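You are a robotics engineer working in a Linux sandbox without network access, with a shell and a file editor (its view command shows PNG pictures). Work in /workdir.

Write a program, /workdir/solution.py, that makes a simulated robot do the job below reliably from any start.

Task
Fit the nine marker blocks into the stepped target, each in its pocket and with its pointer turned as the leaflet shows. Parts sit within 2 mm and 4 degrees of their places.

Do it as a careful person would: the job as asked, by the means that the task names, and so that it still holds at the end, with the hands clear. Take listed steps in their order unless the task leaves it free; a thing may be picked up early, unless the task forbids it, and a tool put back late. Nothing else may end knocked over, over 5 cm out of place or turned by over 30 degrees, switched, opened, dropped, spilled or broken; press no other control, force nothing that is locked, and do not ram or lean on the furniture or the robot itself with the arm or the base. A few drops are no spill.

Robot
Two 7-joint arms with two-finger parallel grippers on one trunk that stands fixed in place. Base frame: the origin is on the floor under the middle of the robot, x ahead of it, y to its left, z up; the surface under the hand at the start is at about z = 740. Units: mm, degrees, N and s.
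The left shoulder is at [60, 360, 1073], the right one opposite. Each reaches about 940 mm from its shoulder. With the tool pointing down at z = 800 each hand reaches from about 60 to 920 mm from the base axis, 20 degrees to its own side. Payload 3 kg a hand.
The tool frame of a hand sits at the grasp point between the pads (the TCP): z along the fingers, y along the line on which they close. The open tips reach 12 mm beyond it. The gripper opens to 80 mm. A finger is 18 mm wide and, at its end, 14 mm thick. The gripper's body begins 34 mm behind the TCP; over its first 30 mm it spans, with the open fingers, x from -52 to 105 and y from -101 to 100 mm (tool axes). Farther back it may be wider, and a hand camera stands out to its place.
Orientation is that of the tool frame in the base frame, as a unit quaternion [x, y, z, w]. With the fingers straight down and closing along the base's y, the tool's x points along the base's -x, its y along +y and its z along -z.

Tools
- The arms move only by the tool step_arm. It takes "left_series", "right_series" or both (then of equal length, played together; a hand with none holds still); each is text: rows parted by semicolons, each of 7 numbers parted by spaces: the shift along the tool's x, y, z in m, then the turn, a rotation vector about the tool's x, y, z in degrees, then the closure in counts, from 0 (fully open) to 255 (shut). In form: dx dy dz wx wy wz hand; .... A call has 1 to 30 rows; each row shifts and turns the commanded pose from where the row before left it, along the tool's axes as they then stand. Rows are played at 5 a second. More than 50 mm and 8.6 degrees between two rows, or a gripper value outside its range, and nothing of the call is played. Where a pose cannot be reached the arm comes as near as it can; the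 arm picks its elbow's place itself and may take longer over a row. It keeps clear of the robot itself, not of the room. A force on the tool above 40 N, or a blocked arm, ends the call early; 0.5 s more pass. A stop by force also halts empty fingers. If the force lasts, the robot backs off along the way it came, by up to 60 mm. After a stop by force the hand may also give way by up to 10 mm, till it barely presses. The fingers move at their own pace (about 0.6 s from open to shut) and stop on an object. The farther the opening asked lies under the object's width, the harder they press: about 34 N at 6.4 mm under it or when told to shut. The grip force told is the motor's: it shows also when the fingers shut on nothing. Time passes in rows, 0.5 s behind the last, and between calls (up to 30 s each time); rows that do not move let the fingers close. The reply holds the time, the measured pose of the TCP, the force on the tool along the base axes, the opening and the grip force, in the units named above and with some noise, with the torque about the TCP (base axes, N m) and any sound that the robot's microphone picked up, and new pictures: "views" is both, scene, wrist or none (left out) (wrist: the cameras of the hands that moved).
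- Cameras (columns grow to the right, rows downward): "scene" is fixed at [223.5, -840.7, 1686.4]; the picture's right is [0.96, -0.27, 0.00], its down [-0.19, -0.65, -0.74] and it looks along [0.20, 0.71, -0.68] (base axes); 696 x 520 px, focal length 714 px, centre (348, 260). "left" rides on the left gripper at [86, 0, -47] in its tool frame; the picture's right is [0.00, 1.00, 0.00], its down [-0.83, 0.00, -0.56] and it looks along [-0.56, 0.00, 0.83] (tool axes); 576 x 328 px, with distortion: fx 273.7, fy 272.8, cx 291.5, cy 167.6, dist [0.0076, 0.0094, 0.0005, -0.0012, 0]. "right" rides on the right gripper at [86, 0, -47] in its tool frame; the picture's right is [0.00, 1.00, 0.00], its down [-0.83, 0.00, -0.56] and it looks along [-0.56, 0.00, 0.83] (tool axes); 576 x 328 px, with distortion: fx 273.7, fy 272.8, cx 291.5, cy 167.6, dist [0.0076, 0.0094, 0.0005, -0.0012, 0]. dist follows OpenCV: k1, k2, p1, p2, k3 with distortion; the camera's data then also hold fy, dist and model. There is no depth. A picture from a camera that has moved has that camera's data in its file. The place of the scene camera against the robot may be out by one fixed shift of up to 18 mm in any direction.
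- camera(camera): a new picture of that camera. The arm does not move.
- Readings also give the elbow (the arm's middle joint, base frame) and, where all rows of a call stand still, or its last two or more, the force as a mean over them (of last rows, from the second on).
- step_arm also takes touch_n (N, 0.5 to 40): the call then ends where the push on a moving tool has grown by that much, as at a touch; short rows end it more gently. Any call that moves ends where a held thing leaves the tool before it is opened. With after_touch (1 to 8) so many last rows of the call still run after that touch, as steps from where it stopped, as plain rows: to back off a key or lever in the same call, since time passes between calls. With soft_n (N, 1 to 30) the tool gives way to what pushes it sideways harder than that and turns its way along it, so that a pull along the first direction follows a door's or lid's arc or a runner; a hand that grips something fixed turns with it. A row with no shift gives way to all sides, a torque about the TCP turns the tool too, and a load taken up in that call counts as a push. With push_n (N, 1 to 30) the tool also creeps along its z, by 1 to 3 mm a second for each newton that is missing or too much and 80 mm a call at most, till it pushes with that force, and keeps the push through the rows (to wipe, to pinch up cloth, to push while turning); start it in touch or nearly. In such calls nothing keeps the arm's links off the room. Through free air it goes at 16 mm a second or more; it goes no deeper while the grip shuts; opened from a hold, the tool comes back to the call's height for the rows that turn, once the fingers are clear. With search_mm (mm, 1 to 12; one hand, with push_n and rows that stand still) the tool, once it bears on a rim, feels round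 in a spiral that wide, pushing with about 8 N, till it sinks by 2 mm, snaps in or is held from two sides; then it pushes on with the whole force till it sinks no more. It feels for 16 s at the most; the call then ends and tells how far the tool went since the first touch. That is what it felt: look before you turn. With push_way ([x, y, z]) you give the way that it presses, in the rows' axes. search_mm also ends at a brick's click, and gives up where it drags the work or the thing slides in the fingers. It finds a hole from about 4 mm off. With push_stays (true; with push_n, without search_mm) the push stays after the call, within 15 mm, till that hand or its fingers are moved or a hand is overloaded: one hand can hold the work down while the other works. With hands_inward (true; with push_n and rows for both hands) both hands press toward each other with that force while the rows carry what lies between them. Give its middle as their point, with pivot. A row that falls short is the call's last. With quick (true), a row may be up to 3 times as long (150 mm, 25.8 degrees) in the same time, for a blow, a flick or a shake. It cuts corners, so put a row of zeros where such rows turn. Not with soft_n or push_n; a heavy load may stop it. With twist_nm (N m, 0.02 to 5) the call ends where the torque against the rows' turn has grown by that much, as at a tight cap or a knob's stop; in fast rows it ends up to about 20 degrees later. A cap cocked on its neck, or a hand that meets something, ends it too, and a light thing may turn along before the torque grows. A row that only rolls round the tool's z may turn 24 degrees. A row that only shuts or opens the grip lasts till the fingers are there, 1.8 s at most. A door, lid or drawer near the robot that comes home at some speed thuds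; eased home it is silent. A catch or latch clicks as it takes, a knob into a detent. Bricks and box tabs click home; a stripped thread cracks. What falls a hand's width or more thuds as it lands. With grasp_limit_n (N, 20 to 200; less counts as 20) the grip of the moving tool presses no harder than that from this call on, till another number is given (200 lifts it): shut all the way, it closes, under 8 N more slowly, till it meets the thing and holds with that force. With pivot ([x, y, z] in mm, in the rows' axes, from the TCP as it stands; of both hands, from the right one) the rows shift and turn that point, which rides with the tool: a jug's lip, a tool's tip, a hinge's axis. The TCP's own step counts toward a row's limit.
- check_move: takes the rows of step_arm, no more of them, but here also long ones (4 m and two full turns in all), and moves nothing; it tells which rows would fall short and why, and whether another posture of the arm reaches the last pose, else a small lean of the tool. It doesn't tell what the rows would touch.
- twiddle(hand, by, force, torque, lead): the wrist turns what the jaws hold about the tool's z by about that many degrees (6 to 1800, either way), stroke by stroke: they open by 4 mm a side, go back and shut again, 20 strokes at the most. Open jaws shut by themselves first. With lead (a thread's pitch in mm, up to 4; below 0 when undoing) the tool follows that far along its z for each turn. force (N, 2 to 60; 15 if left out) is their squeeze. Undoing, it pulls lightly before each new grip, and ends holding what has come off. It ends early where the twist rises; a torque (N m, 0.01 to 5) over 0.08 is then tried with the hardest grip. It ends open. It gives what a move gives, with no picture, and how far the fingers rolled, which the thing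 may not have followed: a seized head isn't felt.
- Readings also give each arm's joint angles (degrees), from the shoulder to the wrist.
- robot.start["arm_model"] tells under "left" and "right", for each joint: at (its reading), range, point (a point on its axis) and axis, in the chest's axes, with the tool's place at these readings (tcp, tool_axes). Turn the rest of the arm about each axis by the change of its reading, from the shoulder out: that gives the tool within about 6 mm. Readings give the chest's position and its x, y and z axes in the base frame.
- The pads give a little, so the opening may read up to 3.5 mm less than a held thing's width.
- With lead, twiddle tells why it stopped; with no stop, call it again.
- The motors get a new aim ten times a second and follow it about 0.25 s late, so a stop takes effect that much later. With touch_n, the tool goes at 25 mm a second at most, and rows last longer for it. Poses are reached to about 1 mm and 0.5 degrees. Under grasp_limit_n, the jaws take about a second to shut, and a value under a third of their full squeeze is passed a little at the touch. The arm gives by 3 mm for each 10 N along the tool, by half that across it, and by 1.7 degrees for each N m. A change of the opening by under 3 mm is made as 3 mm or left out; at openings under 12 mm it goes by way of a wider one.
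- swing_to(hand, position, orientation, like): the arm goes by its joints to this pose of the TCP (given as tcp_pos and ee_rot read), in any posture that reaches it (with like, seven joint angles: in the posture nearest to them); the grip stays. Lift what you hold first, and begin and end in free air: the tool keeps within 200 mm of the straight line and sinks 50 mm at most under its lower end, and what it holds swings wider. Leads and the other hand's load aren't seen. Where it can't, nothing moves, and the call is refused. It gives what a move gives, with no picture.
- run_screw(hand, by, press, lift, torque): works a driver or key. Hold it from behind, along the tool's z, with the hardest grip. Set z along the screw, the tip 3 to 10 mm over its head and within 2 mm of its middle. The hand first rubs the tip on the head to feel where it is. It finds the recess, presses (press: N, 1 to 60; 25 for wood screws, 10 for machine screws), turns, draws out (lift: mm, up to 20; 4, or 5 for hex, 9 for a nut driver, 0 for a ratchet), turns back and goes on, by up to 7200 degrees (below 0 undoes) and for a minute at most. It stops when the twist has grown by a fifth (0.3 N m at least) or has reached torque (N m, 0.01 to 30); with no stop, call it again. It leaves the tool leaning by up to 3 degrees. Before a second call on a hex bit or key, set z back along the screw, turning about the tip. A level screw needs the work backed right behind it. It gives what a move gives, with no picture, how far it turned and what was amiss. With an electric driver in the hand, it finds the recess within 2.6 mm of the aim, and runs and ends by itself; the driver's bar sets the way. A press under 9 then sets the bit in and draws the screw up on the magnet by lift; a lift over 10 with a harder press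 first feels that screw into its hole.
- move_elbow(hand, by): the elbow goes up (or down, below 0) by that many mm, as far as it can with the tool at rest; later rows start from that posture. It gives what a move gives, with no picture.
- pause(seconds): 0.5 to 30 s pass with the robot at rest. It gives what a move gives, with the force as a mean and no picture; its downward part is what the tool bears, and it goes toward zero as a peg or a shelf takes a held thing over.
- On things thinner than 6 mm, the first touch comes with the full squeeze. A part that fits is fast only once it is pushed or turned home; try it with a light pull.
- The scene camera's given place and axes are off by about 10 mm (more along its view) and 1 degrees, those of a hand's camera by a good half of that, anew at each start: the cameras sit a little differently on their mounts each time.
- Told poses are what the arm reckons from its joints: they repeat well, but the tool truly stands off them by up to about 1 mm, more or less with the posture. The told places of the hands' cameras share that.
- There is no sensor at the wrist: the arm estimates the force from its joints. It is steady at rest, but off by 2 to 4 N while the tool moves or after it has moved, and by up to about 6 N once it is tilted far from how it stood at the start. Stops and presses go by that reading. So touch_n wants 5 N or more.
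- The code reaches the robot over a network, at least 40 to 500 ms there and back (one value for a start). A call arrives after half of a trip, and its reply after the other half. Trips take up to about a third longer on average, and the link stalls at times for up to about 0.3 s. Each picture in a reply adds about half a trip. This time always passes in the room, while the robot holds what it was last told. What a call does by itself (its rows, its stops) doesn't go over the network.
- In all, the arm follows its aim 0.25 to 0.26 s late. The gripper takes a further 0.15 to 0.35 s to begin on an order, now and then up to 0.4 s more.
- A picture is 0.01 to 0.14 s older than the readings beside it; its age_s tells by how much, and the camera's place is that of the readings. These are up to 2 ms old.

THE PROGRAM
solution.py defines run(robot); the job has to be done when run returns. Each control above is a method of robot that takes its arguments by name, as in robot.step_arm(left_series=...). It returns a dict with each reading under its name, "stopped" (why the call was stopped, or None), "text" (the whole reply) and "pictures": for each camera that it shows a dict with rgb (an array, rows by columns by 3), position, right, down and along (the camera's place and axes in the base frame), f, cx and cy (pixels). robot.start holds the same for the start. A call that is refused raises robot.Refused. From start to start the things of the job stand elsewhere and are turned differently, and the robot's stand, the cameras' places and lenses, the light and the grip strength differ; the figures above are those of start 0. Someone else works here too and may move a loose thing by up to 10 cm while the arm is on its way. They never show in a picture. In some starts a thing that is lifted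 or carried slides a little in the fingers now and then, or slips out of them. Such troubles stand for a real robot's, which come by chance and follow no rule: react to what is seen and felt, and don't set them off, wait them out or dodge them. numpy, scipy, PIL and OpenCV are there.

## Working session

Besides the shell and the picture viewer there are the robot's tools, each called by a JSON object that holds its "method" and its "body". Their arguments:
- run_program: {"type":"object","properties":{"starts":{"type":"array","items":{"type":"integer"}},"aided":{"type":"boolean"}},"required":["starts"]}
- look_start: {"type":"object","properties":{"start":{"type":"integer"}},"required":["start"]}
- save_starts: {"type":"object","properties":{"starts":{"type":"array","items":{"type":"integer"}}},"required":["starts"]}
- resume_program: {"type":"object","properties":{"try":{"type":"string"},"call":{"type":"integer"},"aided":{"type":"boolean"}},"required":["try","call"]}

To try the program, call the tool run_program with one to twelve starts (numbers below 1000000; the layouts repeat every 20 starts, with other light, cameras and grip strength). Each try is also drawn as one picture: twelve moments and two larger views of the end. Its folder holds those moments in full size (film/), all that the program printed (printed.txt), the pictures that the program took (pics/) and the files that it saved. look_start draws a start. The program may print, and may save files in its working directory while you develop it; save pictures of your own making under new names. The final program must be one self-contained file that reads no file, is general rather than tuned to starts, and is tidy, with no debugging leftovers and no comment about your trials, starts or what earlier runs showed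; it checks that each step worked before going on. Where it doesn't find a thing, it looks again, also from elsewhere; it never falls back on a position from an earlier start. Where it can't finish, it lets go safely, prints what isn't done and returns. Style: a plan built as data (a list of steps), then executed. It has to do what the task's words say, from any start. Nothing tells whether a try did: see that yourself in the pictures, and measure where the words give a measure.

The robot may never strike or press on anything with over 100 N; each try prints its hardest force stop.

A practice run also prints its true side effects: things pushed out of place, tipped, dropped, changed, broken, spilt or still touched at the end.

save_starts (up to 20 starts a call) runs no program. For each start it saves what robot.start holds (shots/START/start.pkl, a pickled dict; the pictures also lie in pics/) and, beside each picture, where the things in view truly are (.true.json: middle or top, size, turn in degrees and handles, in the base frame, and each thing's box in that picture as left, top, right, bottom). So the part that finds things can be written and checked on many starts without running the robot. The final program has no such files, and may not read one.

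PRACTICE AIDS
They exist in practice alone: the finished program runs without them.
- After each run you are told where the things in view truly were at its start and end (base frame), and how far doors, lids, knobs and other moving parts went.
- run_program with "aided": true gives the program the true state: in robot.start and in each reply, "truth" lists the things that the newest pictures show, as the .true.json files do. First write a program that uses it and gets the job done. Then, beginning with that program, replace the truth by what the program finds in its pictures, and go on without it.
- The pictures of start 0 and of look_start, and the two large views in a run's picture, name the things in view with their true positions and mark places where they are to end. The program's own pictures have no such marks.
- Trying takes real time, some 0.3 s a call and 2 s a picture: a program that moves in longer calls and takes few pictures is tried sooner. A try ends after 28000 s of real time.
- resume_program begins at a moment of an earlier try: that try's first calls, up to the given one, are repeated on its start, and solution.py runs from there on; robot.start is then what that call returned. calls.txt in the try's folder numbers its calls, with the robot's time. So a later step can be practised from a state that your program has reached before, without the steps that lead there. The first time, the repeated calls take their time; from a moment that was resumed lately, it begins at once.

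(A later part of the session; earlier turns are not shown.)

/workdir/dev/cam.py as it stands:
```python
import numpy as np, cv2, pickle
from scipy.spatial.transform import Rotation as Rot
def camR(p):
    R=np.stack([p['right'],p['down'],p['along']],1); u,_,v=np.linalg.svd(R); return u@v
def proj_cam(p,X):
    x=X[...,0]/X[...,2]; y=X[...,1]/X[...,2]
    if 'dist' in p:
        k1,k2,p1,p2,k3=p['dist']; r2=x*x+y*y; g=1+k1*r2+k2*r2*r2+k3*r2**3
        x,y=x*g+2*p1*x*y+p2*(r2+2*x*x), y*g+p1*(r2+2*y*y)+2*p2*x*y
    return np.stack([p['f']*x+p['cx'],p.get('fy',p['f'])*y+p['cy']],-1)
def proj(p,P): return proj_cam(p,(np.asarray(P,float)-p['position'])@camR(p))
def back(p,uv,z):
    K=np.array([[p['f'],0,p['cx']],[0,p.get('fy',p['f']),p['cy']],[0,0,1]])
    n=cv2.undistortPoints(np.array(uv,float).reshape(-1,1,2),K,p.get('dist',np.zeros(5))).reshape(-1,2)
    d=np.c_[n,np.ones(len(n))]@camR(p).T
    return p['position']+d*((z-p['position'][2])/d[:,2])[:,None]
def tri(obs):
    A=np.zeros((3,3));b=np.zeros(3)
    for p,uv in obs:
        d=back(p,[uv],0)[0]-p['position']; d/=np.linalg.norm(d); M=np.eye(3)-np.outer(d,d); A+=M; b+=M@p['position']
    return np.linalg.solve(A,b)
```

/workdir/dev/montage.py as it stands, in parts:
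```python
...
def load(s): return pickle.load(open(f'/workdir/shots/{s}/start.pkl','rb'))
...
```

{"method": "run_program", "body": {"starts": [10,11,12,13,14,15,16,17,18,19], "aided": true}}

```text
start 10: the program ran to its end; ended at 4 s after 2 calls; force stops 0; side effects: none; picture: runs/006_start10/film.png
truly, at the start (base frame, mm): marker block middle [313.0, -213.0, 752.0], turned 168.0 degrees; marker block middle [561.0, 162.0, 752.0], turned -158.0 degrees; marker block middle [376.0, 83.0, 752.0], turned -70.0 degrees; marker block middle [377.0, -138.0, 752.0], turned 111.0 degrees; marker block middle [508.0, 231.0, 752.0], turned -111.0 degrees; marker block middle [425.0, 178.0, 752.0], turned -62.0 degrees; marker block middle [279.0, 45.0, 752.0], turned 166.0 degrees; marker block middle [303.0, -46.0, 752.0], turned 45.0 degrees; marker block middle [449.0, -231.0, 752.0], turned 146.0 degrees; pocket camera middle [535.0, 346.0, 754.0], turned -86.0 degrees; green plug middle [449.0, -374.0, 747.0], turned -90.0 degrees; green plug middle [449.0, -426.0, 747.0], turned -90.0 degrees; marker tin middle [444.0, 347.0, 752.0], turned -95.0 degrees; leaflet middle [760.0, -36.0, 873.0], turned -103.0 degrees; red plug middle [447.0, -479.0, 747.0], turned -90.0 degrees; green lead middle [349.0, -400.0, 743.0]
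truly, at the end (base frame, mm): marker block middle [561.0, 162.0, 752.0], turned -158.0 degrees; marker block middle [376.0, 83.0, 752.0], turned -70.0 degrees; marker block middle [377.0, -138.0, 752.0], turned 111.0 degrees; marker block middle [508.0, 231.0, 752.0], turned -111.0 degrees; marker block middle [425.0, 178.0, 752.0], turned -62.0 degrees; marker block middle [279.0, 45.0, 752.0], turned 166.0 degrees; marker block middle [303.0, -46.0, 752.0], turned 45.0 degrees; marker block middle [449.0, -231.0, 752.0], turned 146.0 degrees; leaflet middle [760.0, -36.0, 873.0], turned -103.0 degrees; pocket camera middle [535.0, 346.0, 754.0], turned -86.0 degrees; marker tin middle [444.0, 347.0, 752.0], turned -95.0 degrees; green plug middle [449.0, -374.0, 747.0], turned -90.0 degrees

start 11: the program ran to its end; ended at 5 s after 2 calls; force stops 0; side effects: none; picture: runs/006_start11/film.png
truly, at the start (base frame, mm): marker block middle [431.0, -300.0, 752.0], turned 165.0 degrees; marker block middle [290.0, -163.0, 752.0], turned 89.0 degrees; marker block middle [396.0, -151.0, 752.0], turned 167.0 degrees; marker block middle [651.0, -297.0, 752.0], turned -44.0 degrees; marker block middle [511.0, 60.0, 752.0], turned 59.0 degrees; marker block middle [356.0, -70.0, 752.0], turned 109.0 degrees; marker block middle [417.0, -224.0, 752.0], turned 74.0 degrees; marker block middle [323.0, 115.0, 752.0], turned -59.0 degrees; marker block middle [340.0, -283.0, 752.0], turned -157.0 degrees; green lead middle [349.0, -500.0, 743.0]; green plug middle [449.0, -474.0, 747.0], turned -90.0 degrees; green plug middle [449.0, -526.0, 747.0], turned -90.0 degrees; red plug middle [447.0, -579.0, 747.0], turned -90.0 degrees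; leaflet middle [751.0, -41.0, 873.0], turned -90.0 degrees; red lead middle [350.0, -605.0, 743.0]; red plug middle [447.0, -631.0, 747.0], turned -90.0 degrees
truly, at the end (base frame, mm): marker block middle [431.0, -300.0, 752.0], turned 165.0 degrees; marker block middle [290.0, -163.0, 752.0], turned 89.0 degrees; marker block middle [651.0, -297.0, 752.0], turned -44.0 degrees; marker block middle [511.0, 60.0, 752.0], turned 59.0 degrees; marker block middle [356.0, -70.0, 752.0], turned 109.0 degrees; marker block middle [417.0, -224.0, 752.0], turned 74.0 degrees; marker block middle [323.0, 115.0, 752.0], turned -59.0 degrees; leaflet middle [751.0, -41.0, 873.0], turned -90.0 degrees; pocket camera middle [535.0, 247.0, 754.0], turned -86.0 degrees; marker tin middle [444.0, 247.0, 752.0], turned -95.0 degrees; brown mailer right lid wing middle [542.0, 409.0, 741.0], turned to 0.0 degrees (shut 90.0, open 0.0)
truly, parts that move: brown mailer right inner wall turns from 90 (shut) to 0 (open) degrees: 0 at the start, 0 to 0 on the way, 0 at the end; brown mailer right wall top turns from 90 (shut) to 0 (open) degrees: -0 at the start, -0 to -0 on the way, -0 at the end; brown mailer right back ear turns from 90 (shut) to 0 (open) degrees: 0 at the start, 0 to 0 on the way, 0 at the end; brown mailer right outer wall turns from 90 (shut) to 0 (open) degrees: -0 at the start, -0 to -0 on the way, -0 at the end; brown mailer right lid wing turns from 90 (shut) to 0 (open) degrees: 0 at the start, 0 to 0 on the way, 0 at the end

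start 12: the program ran to its end; ended at 5 s after 2 calls; force stops 0; side effects: none; picture: runs/006_start12/film.png
truly, at the start (base frame, mm): marker block middle [657.0, -214.0, 752.0], turned 1.0 degrees; marker block middle [510.0, 199.0, 752.0], turned -100.0 degrees; marker block middle [405.0, -216.0, 752.0], turned 148.0 degrees; marker block middle [467.0, -62.0, 752.0], turned -15.0 degrees; marker block middle [390.0, -103.0, 752.0], turned 176.0 degrees; marker block middle [677.0, 264.0, 752.0], turned -89.0 degrees; marker block middle [504.0, -142.0, 752.0], turned 158.0 degrees; marker block middle [591.0, 220.0, 752.0], turned -102.0 degrees; marker block middle [565.0, -270.0, 752.0], turned -21.0 degrees; green lead middle [449.0, -400.0, 743.0]; green plug middle [549.0, -374.0, 747.0], turned -90.0 degrees; green plug middle [549.0, -426.0, 747.0], turned -90.0 degrees; red plug middle [547.0, -479.0, 747.0], turned -90.0 degrees; red lead middle [450.0, -505.0, 743.0]; red plug middle [547.0, -531.0, 747.0], turned -90.0 degrees; leaflet middle [862.0, -9.0, 873.0], turned -109.0 degrees
truly, at the end (base frame, mm): marker block middle [657.0, -214.0, 752.0], turned 1.0 degrees; marker block middle [510.0, 199.0, 752.0], turned -100.0 degrees; marker block middle [405.0, -216.0, 752.0], turned 148.0 degrees; marker block middle [467.0, -62.0, 752.0], turned -15.0 degrees; marker block middle [390.0, -103.0, 752.0], turned 176.0 degrees; marker block middle [677.0, 264.0, 752.0], turned -89.0 degrees; marker block middle [504.0, -142.0, 752.0], turned 158.0 degrees; marker block middle [591.0, 220.0, 752.0], turned -102.0 degrees; marker block middle [565.0, -270.0, 752.0], turned -21.0 degrees; pocket camera middle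 [635.0, 347.0, 754.0], turned -86.0 degrees; leaflet middle [862.0, -9.0, 873.0], turned -109.0 degrees; marker tin middle [544.0, 347.0, 752.0], turned -95.0 degrees; green plug middle [549.0, -374.0, 747.0], turned -90.0 degrees; green plug middle [549.0, -426.0, 747.0], turned -90.0 degrees
truly, parts that move: brown mailer right inner wall turns from 90 (shut) to 0 (open) degrees: 0 at the start, 0 to 0 on the way, 0 at the end

start 13: the program ran to its end; ended at 5 s after 2 calls; force stops 0; side effects: none; picture: runs/006_start13/film.png
truly, at the start (base frame, mm): marker block middle [743.0, -143.0, 752.0], turned -29.0 degrees; marker block middle [633.0, 24.0, 752.0], turned -82.0 degrees; marker block middle [837.0, 216.0, 752.0], turned -55.0 degrees; marker block middle [568.0, -106.0, 752.0], turned -47.0 degrees; marker block middle [609.0, 230.0, 752.0], turned 104.0 degrees; marker block middle [747.0, 277.0, 752.0], turned -6.0 degrees; marker block middle [647.0, -213.0, 752.0], turned -88.0 degrees; marker block middle [585.0, 120.0, 752.0], turned -58.0 degrees; marker block middle [564.0, -218.0, 752.0], turned -119.0 degrees; green lead middle [599.0, -350.0, 743.0]; green plug middle [699.0, -324.0, 747.0], turned -90.0 degrees; red lead middle [600.0, -455.0, 743.0]; green plug middle [699.0, -376.0, 747.0], turned -90.0 degrees; marker tin middle [694.0, 397.0, 752.0], turned -95.0 degrees; red plug middle [697.0, -429.0, 747.0], turned -90.0 degrees; pocket camera middle [785.0, 397.0, 754.0], turned -86.0 degrees
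truly, at the end (base frame, mm): marker block middle [743.0, -143.0, 752.0], turned -29.0 degrees; marker block middle [633.0, 24.0, 752.0], turned -82.0 degrees; marker block middle [837.0, 216.0, 752.0], turned -55.0 degrees; marker block middle [568.0, -106.0, 752.0], turned -47.0 degrees; marker block middle [609.0, 230.0, 752.0], turned 104.0 degrees; marker block middle [747.0, 277.0, 752.0], turned -6.0 degrees; marker block middle [647.0, -213.0, 752.0], turned -88.0 degrees; marker block middle [585.0, 120.0, 752.0], turned -58.0 degrees; marker block middle [564.0, -218.0, 752.0], turned -119.0 degrees; green plug middle [699.0, -324.0, 747.0], turned -90.0 degrees; green lead middle [599.0, -350.0, 743.0]; green plug middle [699.0, -376.0, 747.0], turned -90.0 degrees; marker tin middle [694.0, 397.0, 752.0], turned -95.0 degrees; red plug middle [697.0, -429.0, 747.0], turned -90.0 degrees; pocket camera middle [785.0, 397.0, 754.0], turned -86.0 degrees

start 14: the program ran to its end; ended at 4 s after 2 calls; force stops 0; side effects: none; picture: runs/006_start14/film.png
truly, at the start (base frame, mm): marker block middle [400.0, -78.0, 752.0], turned -9.0 degrees; marker block middle [433.0, 180.0, 752.0], turned 34.0 degrees; marker block middle [401.0, -191.0, 752.0], turned -15.0 degrees; marker block middle [282.0, -73.0, 752.0], turned 152.0 degrees; marker block middle [351.0, 144.0, 752.0], turned 119.0 degrees; marker block middle [529.0, 136.0, 752.0], turned 107.0 degrees; marker block middle [301.0, -159.0, 752.0], turned 86.0 degrees; marker block middle [376.0, 21.0, 752.0], turned 166.0 degrees; marker block middle [326.0, -259.0, 752.0], turned 97.0 degrees; green plug middle [449.0, -424.0, 747.0], turned -90.0 degrees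; green plug middle [449.0, -476.0, 747.0], turned -90.0 degrees; green lead middle [349.0, -450.0, 743.0]; red plug middle [447.0, -529.0, 747.0], turned -90.0 degrees; leaflet middle [767.0, -70.0, 873.0], turned -101.0 degrees; marker tin middle [444.0, 297.0, 752.0], turned -95.0 degrees; pocket camera middle [535.0, 297.0, 754.0], turned -86.0 degrees
truly, at the end (base frame, mm): marker block middle [400.0, -78.0, 752.0], turned -9.0 degrees; marker block middle [433.0, 180.0, 752.0], turned 34.0 degrees; marker block middle [401.0, -191.0, 752.0], turned -15.0 degrees; marker block middle [282.0, -73.0, 752.0], turned 152.0 degrees; marker block middle [351.0, 144.0, 752.0], turned 119.0 degrees; marker block middle [529.0, 136.0, 752.0], turned 107.0 degrees; marker block middle [301.0, -159.0, 752.0], turned 86.0 degrees; marker block middle [376.0, 21.0, 752.0], turned 166.0 degrees; marker block middle [326.0, -259.0, 752.0], turned 97.0 degrees; leaflet middle [767.0, -70.0, 873.0], turned -101.0 degrees; pocket camera middle [535.0, 297.0, 754.0], turned -86.0 degrees; marker tin middle [444.0, 297.0, 752.0], turned -95.0 degrees
truly, parts that move: brown mailer right inner wall turns from 90 (shut) to 0 (open) degrees: 0 at the start, 0 to 0 on the way, 0 at the end; brown mailer right wall top turns from 90 (shut) to 0 (open) degrees: -0 at the start, -0 to -0 on the way, -0 at the end

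start 15: the program ran to its end; ended at 5 s after 2 calls; force stops 0; side effects: none; picture: runs/006_start15/film.png
truly, at the start (base frame, mm): marker block middle [608.0, -125.0, 752.0], turned -72.0 degrees; marker block middle [370.0, 102.0, 752.0], turned -143.0 degrees; marker block middle [521.0, 206.0, 752.0], turned -142.0 degrees; marker block middle [401.0, 211.0, 752.0], turned 102.0 degrees; marker block middle [630.0, 219.0, 752.0], turned 130.0 degrees; marker block middle [486.0, 279.0, 752.0], turned 127.0 degrees; marker block middle [451.0, 92.0, 752.0], turned -144.0 degrees; marker block middle [366.0, 282.0, 752.0], turned 8.0 degrees; marker block middle [462.0, -135.0, 752.0], turned -41.0 degrees; marker tin middle [494.0, 397.0, 752.0], turned -95.0 degrees; pocket camera middle [585.0, 397.0, 754.0], turned -86.0 degrees; brown mailer right inner wall middle [438.0, 487.0, 741.0], turned to 0.0 degrees (shut 90.0, open 0.0); brown mailer right wall top middle [438.0, 515.0, 741.0], turned to -0.0 degrees (shut 90.0, open 0.0); brown mailer right outer wall middle [438.0, 543.0, 741.0], turned to -0.0 degrees (shut 90.0, open 0.0); brown mailer right back ear middle [513.0, 550.0, 741.0], turned to 0.0 degrees (shut 90.0, open 0.0); leaflet middle [828.0, 3.0, 873.0], turned -92.0 degrees
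truly, at the end (base frame, mm): marker block middle [608.0, -125.0, 752.0], turned -72.0 degrees; marker block middle [370.0, 102.0, 752.0], turned -143.0 degrees; marker block middle [521.0, 206.0, 752.0], turned -142.0 degrees; marker block middle [401.0, 211.0, 752.0], turned 102.0 degrees; marker block middle [630.0, 219.0, 752.0], turned 130.0 degrees; marker block middle [486.0, 279.0, 752.0], turned 127.0 degrees; marker block middle [451.0, 92.0, 752.0], turned -144.0 degrees; marker block middle [366.0, 282.0, 752.0], turned 8.0 degrees; marker block middle [462.0, -135.0, 752.0], turned -41.0 degrees; leaflet middle [828.0, 3.0, 873.0], turned -92.0 degrees; green plug middle [499.0, -324.0, 747.0], turned -90.0 degrees; pocket camera middle [585.0, 397.0, 754.0], turned -86.0 degrees; green plug middle [499.0, -376.0, 747.0], turned -90.0 degrees; marker tin middle [494.0, 397.0, 752.0], turned -95.0 degrees
truly, parts that move: brown mailer right inner wall turns from 90 (shut) to 0 (open) degrees: 0 at the start, 0 to 0 on the way, 0 at the end; brown mailer right wall top turns from 90 (shut) to 0 (open) degrees: -0 at the start, -0 to -0 on the way, -0 at the end; brown mailer right outer wall turns from 90 (shut) to 0 (open) degrees: -0 at the start, -0 to -0 on the way, -0 at the end; brown mailer right back ear turns from 90 (shut) to 0 (open) degrees: 0 at the start, 0 to 0 on the way, 0 at the end

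start 16: the program ran to its end; ended at 4 s after 2 calls; force stops 0; side effects: none; picture: runs/006_start16/film.png
truly, at the start (base frame, mm): marker block middle [689.0, -243.0, 752.0], turned -173.0 degrees; marker block middle [425.0, -53.0, 752.0], turned -99.0 degrees; marker block middle [495.0, -261.0, 752.0], turned 131.0 degrees; marker block middle [445.0, -177.0, 752.0], turned 149.0 degrees; marker block middle [654.0, 154.0, 752.0], turned -16.0 degrees; marker block middle [554.0, 211.0, 752.0], turned -113.0 degrees; marker block middle [580.0, -176.0, 752.0], turned 93.0 degrees; marker block middle [446.0, 171.0, 752.0], turned -138.0 degrees; marker block middle [406.0, 72.0, 752.0], turned 27.0 degrees; marker tin middle [494.0, 347.0, 752.0], turned -95.0 degrees; green plug middle [499.0, -374.0, 747.0], turned -90.0 degrees; pocket camera middle [585.0, 347.0, 754.0], turned -86.0 degrees; green plug middle [499.0, -426.0, 747.0], turned -90.0 degrees; green lead middle [399.0, -400.0, 743.0]; red plug middle [497.0, -479.0, 747.0], turned -90.0 degrees; brown mailer right inner wall middle [438.0, 437.0, 741.0], turned to 0.0 degrees (shut 90.0, open 0.0)
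truly, at the end (base frame, mm): marker block middle [689.0, -243.0, 752.0], turned -173.0 degrees; marker block middle [425.0, -53.0, 752.0], turned -99.0 degrees; marker block middle [495.0, -261.0, 752.0], turned 131.0 degrees; marker block middle [445.0, -177.0, 752.0], turned 149.0 degrees; marker block middle [654.0, 154.0, 752.0], turned -16.0 degrees; marker block middle [554.0, 211.0, 752.0], turned -113.0 degrees; marker block middle [580.0, -176.0, 752.0], turned 93.0 degrees; marker block middle [446.0, 171.0, 752.0], turned -138.0 degrees; marker block middle [406.0, 72.0, 752.0], turned 27.0 degrees; leaflet middle [824.0, 31.0, 873.0], turned -99.0 degrees; pocket camera middle [585.0, 347.0, 754.0], turned -86.0 degrees; marker tin middle [494.0, 347.0, 752.0], turned -95.0 degrees; green plug middle [499.0, -374.0, 747.0], turned -90.0 degrees; green plug middle [499.0, -426.0, 747.0], turned -90.0 degrees
truly, parts that move: brown mailer right inner wall turns from 90 (shut) to 0 (open) degrees: 0 at the start, 0 to 0 on the way, 0 at the end

start 17: the program ran to its end; ended at 5 s after 2 calls; force stops 0; side effects: none; picture: runs/006_start17/film.png
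truly, at the start (base frame, mm): marker block middle [540.0, -199.0, 752.0], turned 83.0 degrees; marker block middle [714.0, 214.0, 752.0], turned 81.0 degrees; marker block middle [329.0, -4.0, 752.0], turned -31.0 degrees; marker block middle [366.0, -156.0, 752.0], turned -173.0 degrees; marker block middle [344.0, 71.0, 752.0], turned 35.0 degrees; marker block middle [297.0, 178.0, 752.0], turned -133.0 degrees; marker block middle [450.0, -167.0, 752.0], turned 36.0 degrees; marker block middle [512.0, 173.0, 752.0], turned -17.0 degrees; marker block middle [304.0, -83.0, 752.0], turned -102.0 degrees; pocket camera middle [535.0, 347.0, 754.0], turned -86.0 degrees; leaflet middle [763.0, -80.0, 873.0], turned -98.0 degrees; marker tin middle [444.0, 347.0, 752.0], turned -95.0 degrees; green lead middle [349.0, -400.0, 743.0]; wiring chart middle [768.0, -610.0, 873.0], turned -90.0 degrees; brown mailer right inner wall middle [388.0, 437.0, 741.0], turned to 0.0 degrees (shut 90.0, open 0.0)
truly, at the end (base frame, mm): marker block middle [540.0, -199.0, 752.0], turned 83.0 degrees; marker block middle [714.0, 214.0, 752.0], turned 81.0 degrees; marker block middle [329.0, -4.0, 752.0], turned -31.0 degrees; marker block middle [366.0, -156.0, 752.0], turned -173.0 degrees; marker block middle [344.0, 71.0, 752.0], turned 35.0 degrees; marker block middle [297.0, 178.0, 752.0], turned -133.0 degrees; marker block middle [450.0, -167.0, 752.0], turned 36.0 degrees; marker block middle [512.0, 173.0, 752.0], turned -17.0 degrees; marker block middle [304.0, -83.0, 752.0], turned -102.0 degrees; leaflet middle [763.0, -80.0, 873.0], turned -98.0 degrees; pocket camera middle [535.0, 347.0, 754.0], turned -86.0 degrees; marker tin middle [444.0, 347.0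, 752.0], turned -95.0 degrees; green plug middle [449.0, -374.0, 747.0], turned -90.0 degrees
truly, parts that move: brown mailer right inner wall turns from 90 (shut) to 0 (open) degrees: 0 at the start, 0 to 0 on the way, 0 at the end

start 18: the program ran to its end; ended at 4 s after 2 calls; force stops 0; side effects: none; picture: runs/006_start18/film.png
truly, at the start (base frame, mm): marker block middle [546.0, -208.0, 752.0], turned 2.0 degrees; marker block middle [499.0, 184.0, 752.0], turned -141.0 degrees; marker block middle [328.0, -146.0, 752.0], turned 144.0 degrees; marker block middle [290.0, -61.0, 752.0], turned 73.0 degrees; marker block middle [329.0, 84.0, 752.0], turned 126.0 degrees; marker block middle [418.0, 217.0, 752.0], turned 108.0 degrees; marker block middle [405.0, -205.0, 752.0], turned 171.0 degrees; marker block middle [397.0, 150.0, 752.0], turned 175.0 degrees; marker block middle [472.0, -185.0, 752.0], turned 82.0 degrees; green plug middle [449.0, -374.0, 747.0], turned -90.0 degrees; green plug middle [449.0, -426.0, 747.0], turned -90.0 degrees; red plug middle [447.0, -479.0, 747.0], turned -90.0 degrees; green lead middle [349.0, -400.0, 743.0]; red plug middle [447.0, -531.0, 747.0], turned -90.0 degrees; red lead middle [350.0, -505.0, 743.0]; leaflet middle [759.0, -35.0, 873.0], turned -108.0 degrees
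truly, at the end (base frame, mm): marker block middle [546.0, -208.0, 752.0], turned 2.0 degrees; marker block middle [499.0, 184.0, 752.0], turned -141.0 degrees; marker block middle [328.0, -146.0, 752.0], turned 144.0 degrees; marker block middle [290.0, -61.0, 752.0], turned 73.0 degrees; marker block middle [329.0, 84.0, 752.0], turned 126.0 degrees; marker block middle [418.0, 217.0, 752.0], turned 108.0 degrees; marker block middle [405.0, -205.0, 752.0], turned 171.0 degrees; marker block middle [397.0, 150.0, 752.0], turned 175.0 degrees; marker block middle [472.0, -185.0, 752.0], turned 82.0 degrees; leaflet middle [759.0, -35.0, 873.0], turned -108.0 degrees; pocket camera middle [535.0, 347.0, 754.0], turned -86.0 degrees; marker tin middle [444.0, 347.0, 752.0], turned -95.0 degrees; green plug middle [449.0, -374.0, 747.0], turned -90.0 degrees

start 19: the program ran to its end; ended at 4 s after 2 calls; force stops 0; side effects: none; picture: runs/006_start19/film.png
truly, at the start (base frame, mm): marker block middle [453.0, -298.0, 752.0], turned 140.0 degrees; marker block middle [568.0, 80.0, 752.0], turned 114.0 degrees; marker block middle [431.0, -28.0, 752.0], turned -99.0 degrees; marker block middle [585.0, -302.0, 752.0], turned 56.0 degrees; marker block middle [703.0, 156.0, 752.0], turned -141.0 degrees; marker block middle [642.0, 77.0, 752.0], turned 37.0 degrees; marker block middle [468.0, -107.0, 752.0], turned 111.0 degrees; marker block middle [471.0, 42.0, 752.0], turned 97.0 degrees; marker block middle [698.0, -344.0, 752.0], turned 28.0 degrees; pocket camera middle [635.0, 247.0, 754.0], turned -86.0 degrees; marker tin middle [544.0, 247.0, 752.0], turned -95.0 degrees; green plug middle [549.0, -474.0, 747.0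], turned -90.0 degrees; green plug middle [549.0, -526.0, 747.0], turned -90.0 degrees; brown mailer right lid wing middle [642.0, 409.0, 741.0], turned to 0.0 degrees (shut 90.0, open 0.0); green lead middle [449.0, -500.0, 743.0]; brown mailer right inner wall middle [488.0, 337.0, 741.0], turned to 0.0 degrees (shut 90.0, open 0.0)
truly, at the end (base frame, mm): marker block middle [453.0, -298.0, 752.0], turned 140.0 degrees; marker block middle [568.0, 80.0, 752.0], turned 114.0 degrees; marker block middle [431.0, -28.0, 752.0], turned -99.0 degrees; marker block middle [585.0, -302.0, 752.0], turned 56.0 degrees; marker block middle [703.0, 156.0, 752.0], turned -141.0 degrees; marker block middle [642.0, 77.0, 752.0], turned 37.0 degrees; marker block middle [468.0, -107.0, 752.0], turned 111.0 degrees; marker block middle [471.0, 42.0, 752.0], turned 97.0 degrees; marker block middle [698.0, -344.0, 752.0], turned 28.0 degrees; pocket camera middle [635.0, 247.0, 754.0], turned -86.0 degrees; leaflet middle [850.0, -97.0, 873.0], turned -89.0 degrees; marker tin middle [544.0, 247.0, 752.0], turned -95.0 degrees; brown mailer right inner wall middle [488.0, 337.0, 741.0], turned to 0.0 degrees (shut 90.0, open 0.0); brown mailer right back ear middle [563.0, 400.0, 741.0], turned to 0.0 degrees (shut 90.0, open 0.0); brown mailer right wall top middle [488.0, 365.0, 741.0], turned to -0.0 degrees (shut 90.0, open 0.0); brown mailer right lid wing middle [642.0, 409.0, 741.0], turned to 0.0 degrees (shut 90.0, open 0.0)
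truly, parts that move: brown mailer right lid wing turns from 90 (shut) to 0 (open) degrees: 0 at the start, 0 to 0 on the way, 0 at the end; brown mailer right inner wall turns from 90 (shut) to 0 (open) degrees: 0 at the start, 0 to 0 on the way, 0 at the end; brown mailer right wall top turns from 90 (shut) to 0 (open) degrees: -0 at the start, -0 to -0 on the way, -0 at the end; brown mailer right outer wall turns from 90 (shut) to 0 (open) degrees: -0 at the start, -0 to -0 on the way, -0 at the end; brown mailer right front ear turns from 90 (shut) to 0 (open) degrees: -0 at the start, -0 to -0 on the way, -0 at the end; brown mailer right back ear turns from 90 (shut) to 0 (open) degrees: 0 at the start, 0 to 0 on the way, 0 at the end
```

```bash
cd /workdir; cat >> dev/cam.py <<'EOF'
def overview(s):
    return pickle.load(open(f'/workdir/runs/{"005" if s<10 else "006"}_start{s}/log.pkl','rb'))
EOF
python3 - <<'EOF'
import sys; sys.path.insert(0,'dev')
from cam import *
rows=[]
for s in (13,5,12,16):
    L=overview(s)
    rows.append(np.hstack([r['pictures'][h]['rgb'][::-1,::-1,::-1] for t,r in L for h in('left','right')][1:]))
cv2.imwrite('view/a.png',np.vstack(rows))
EOF
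```

```text
(no output)
```

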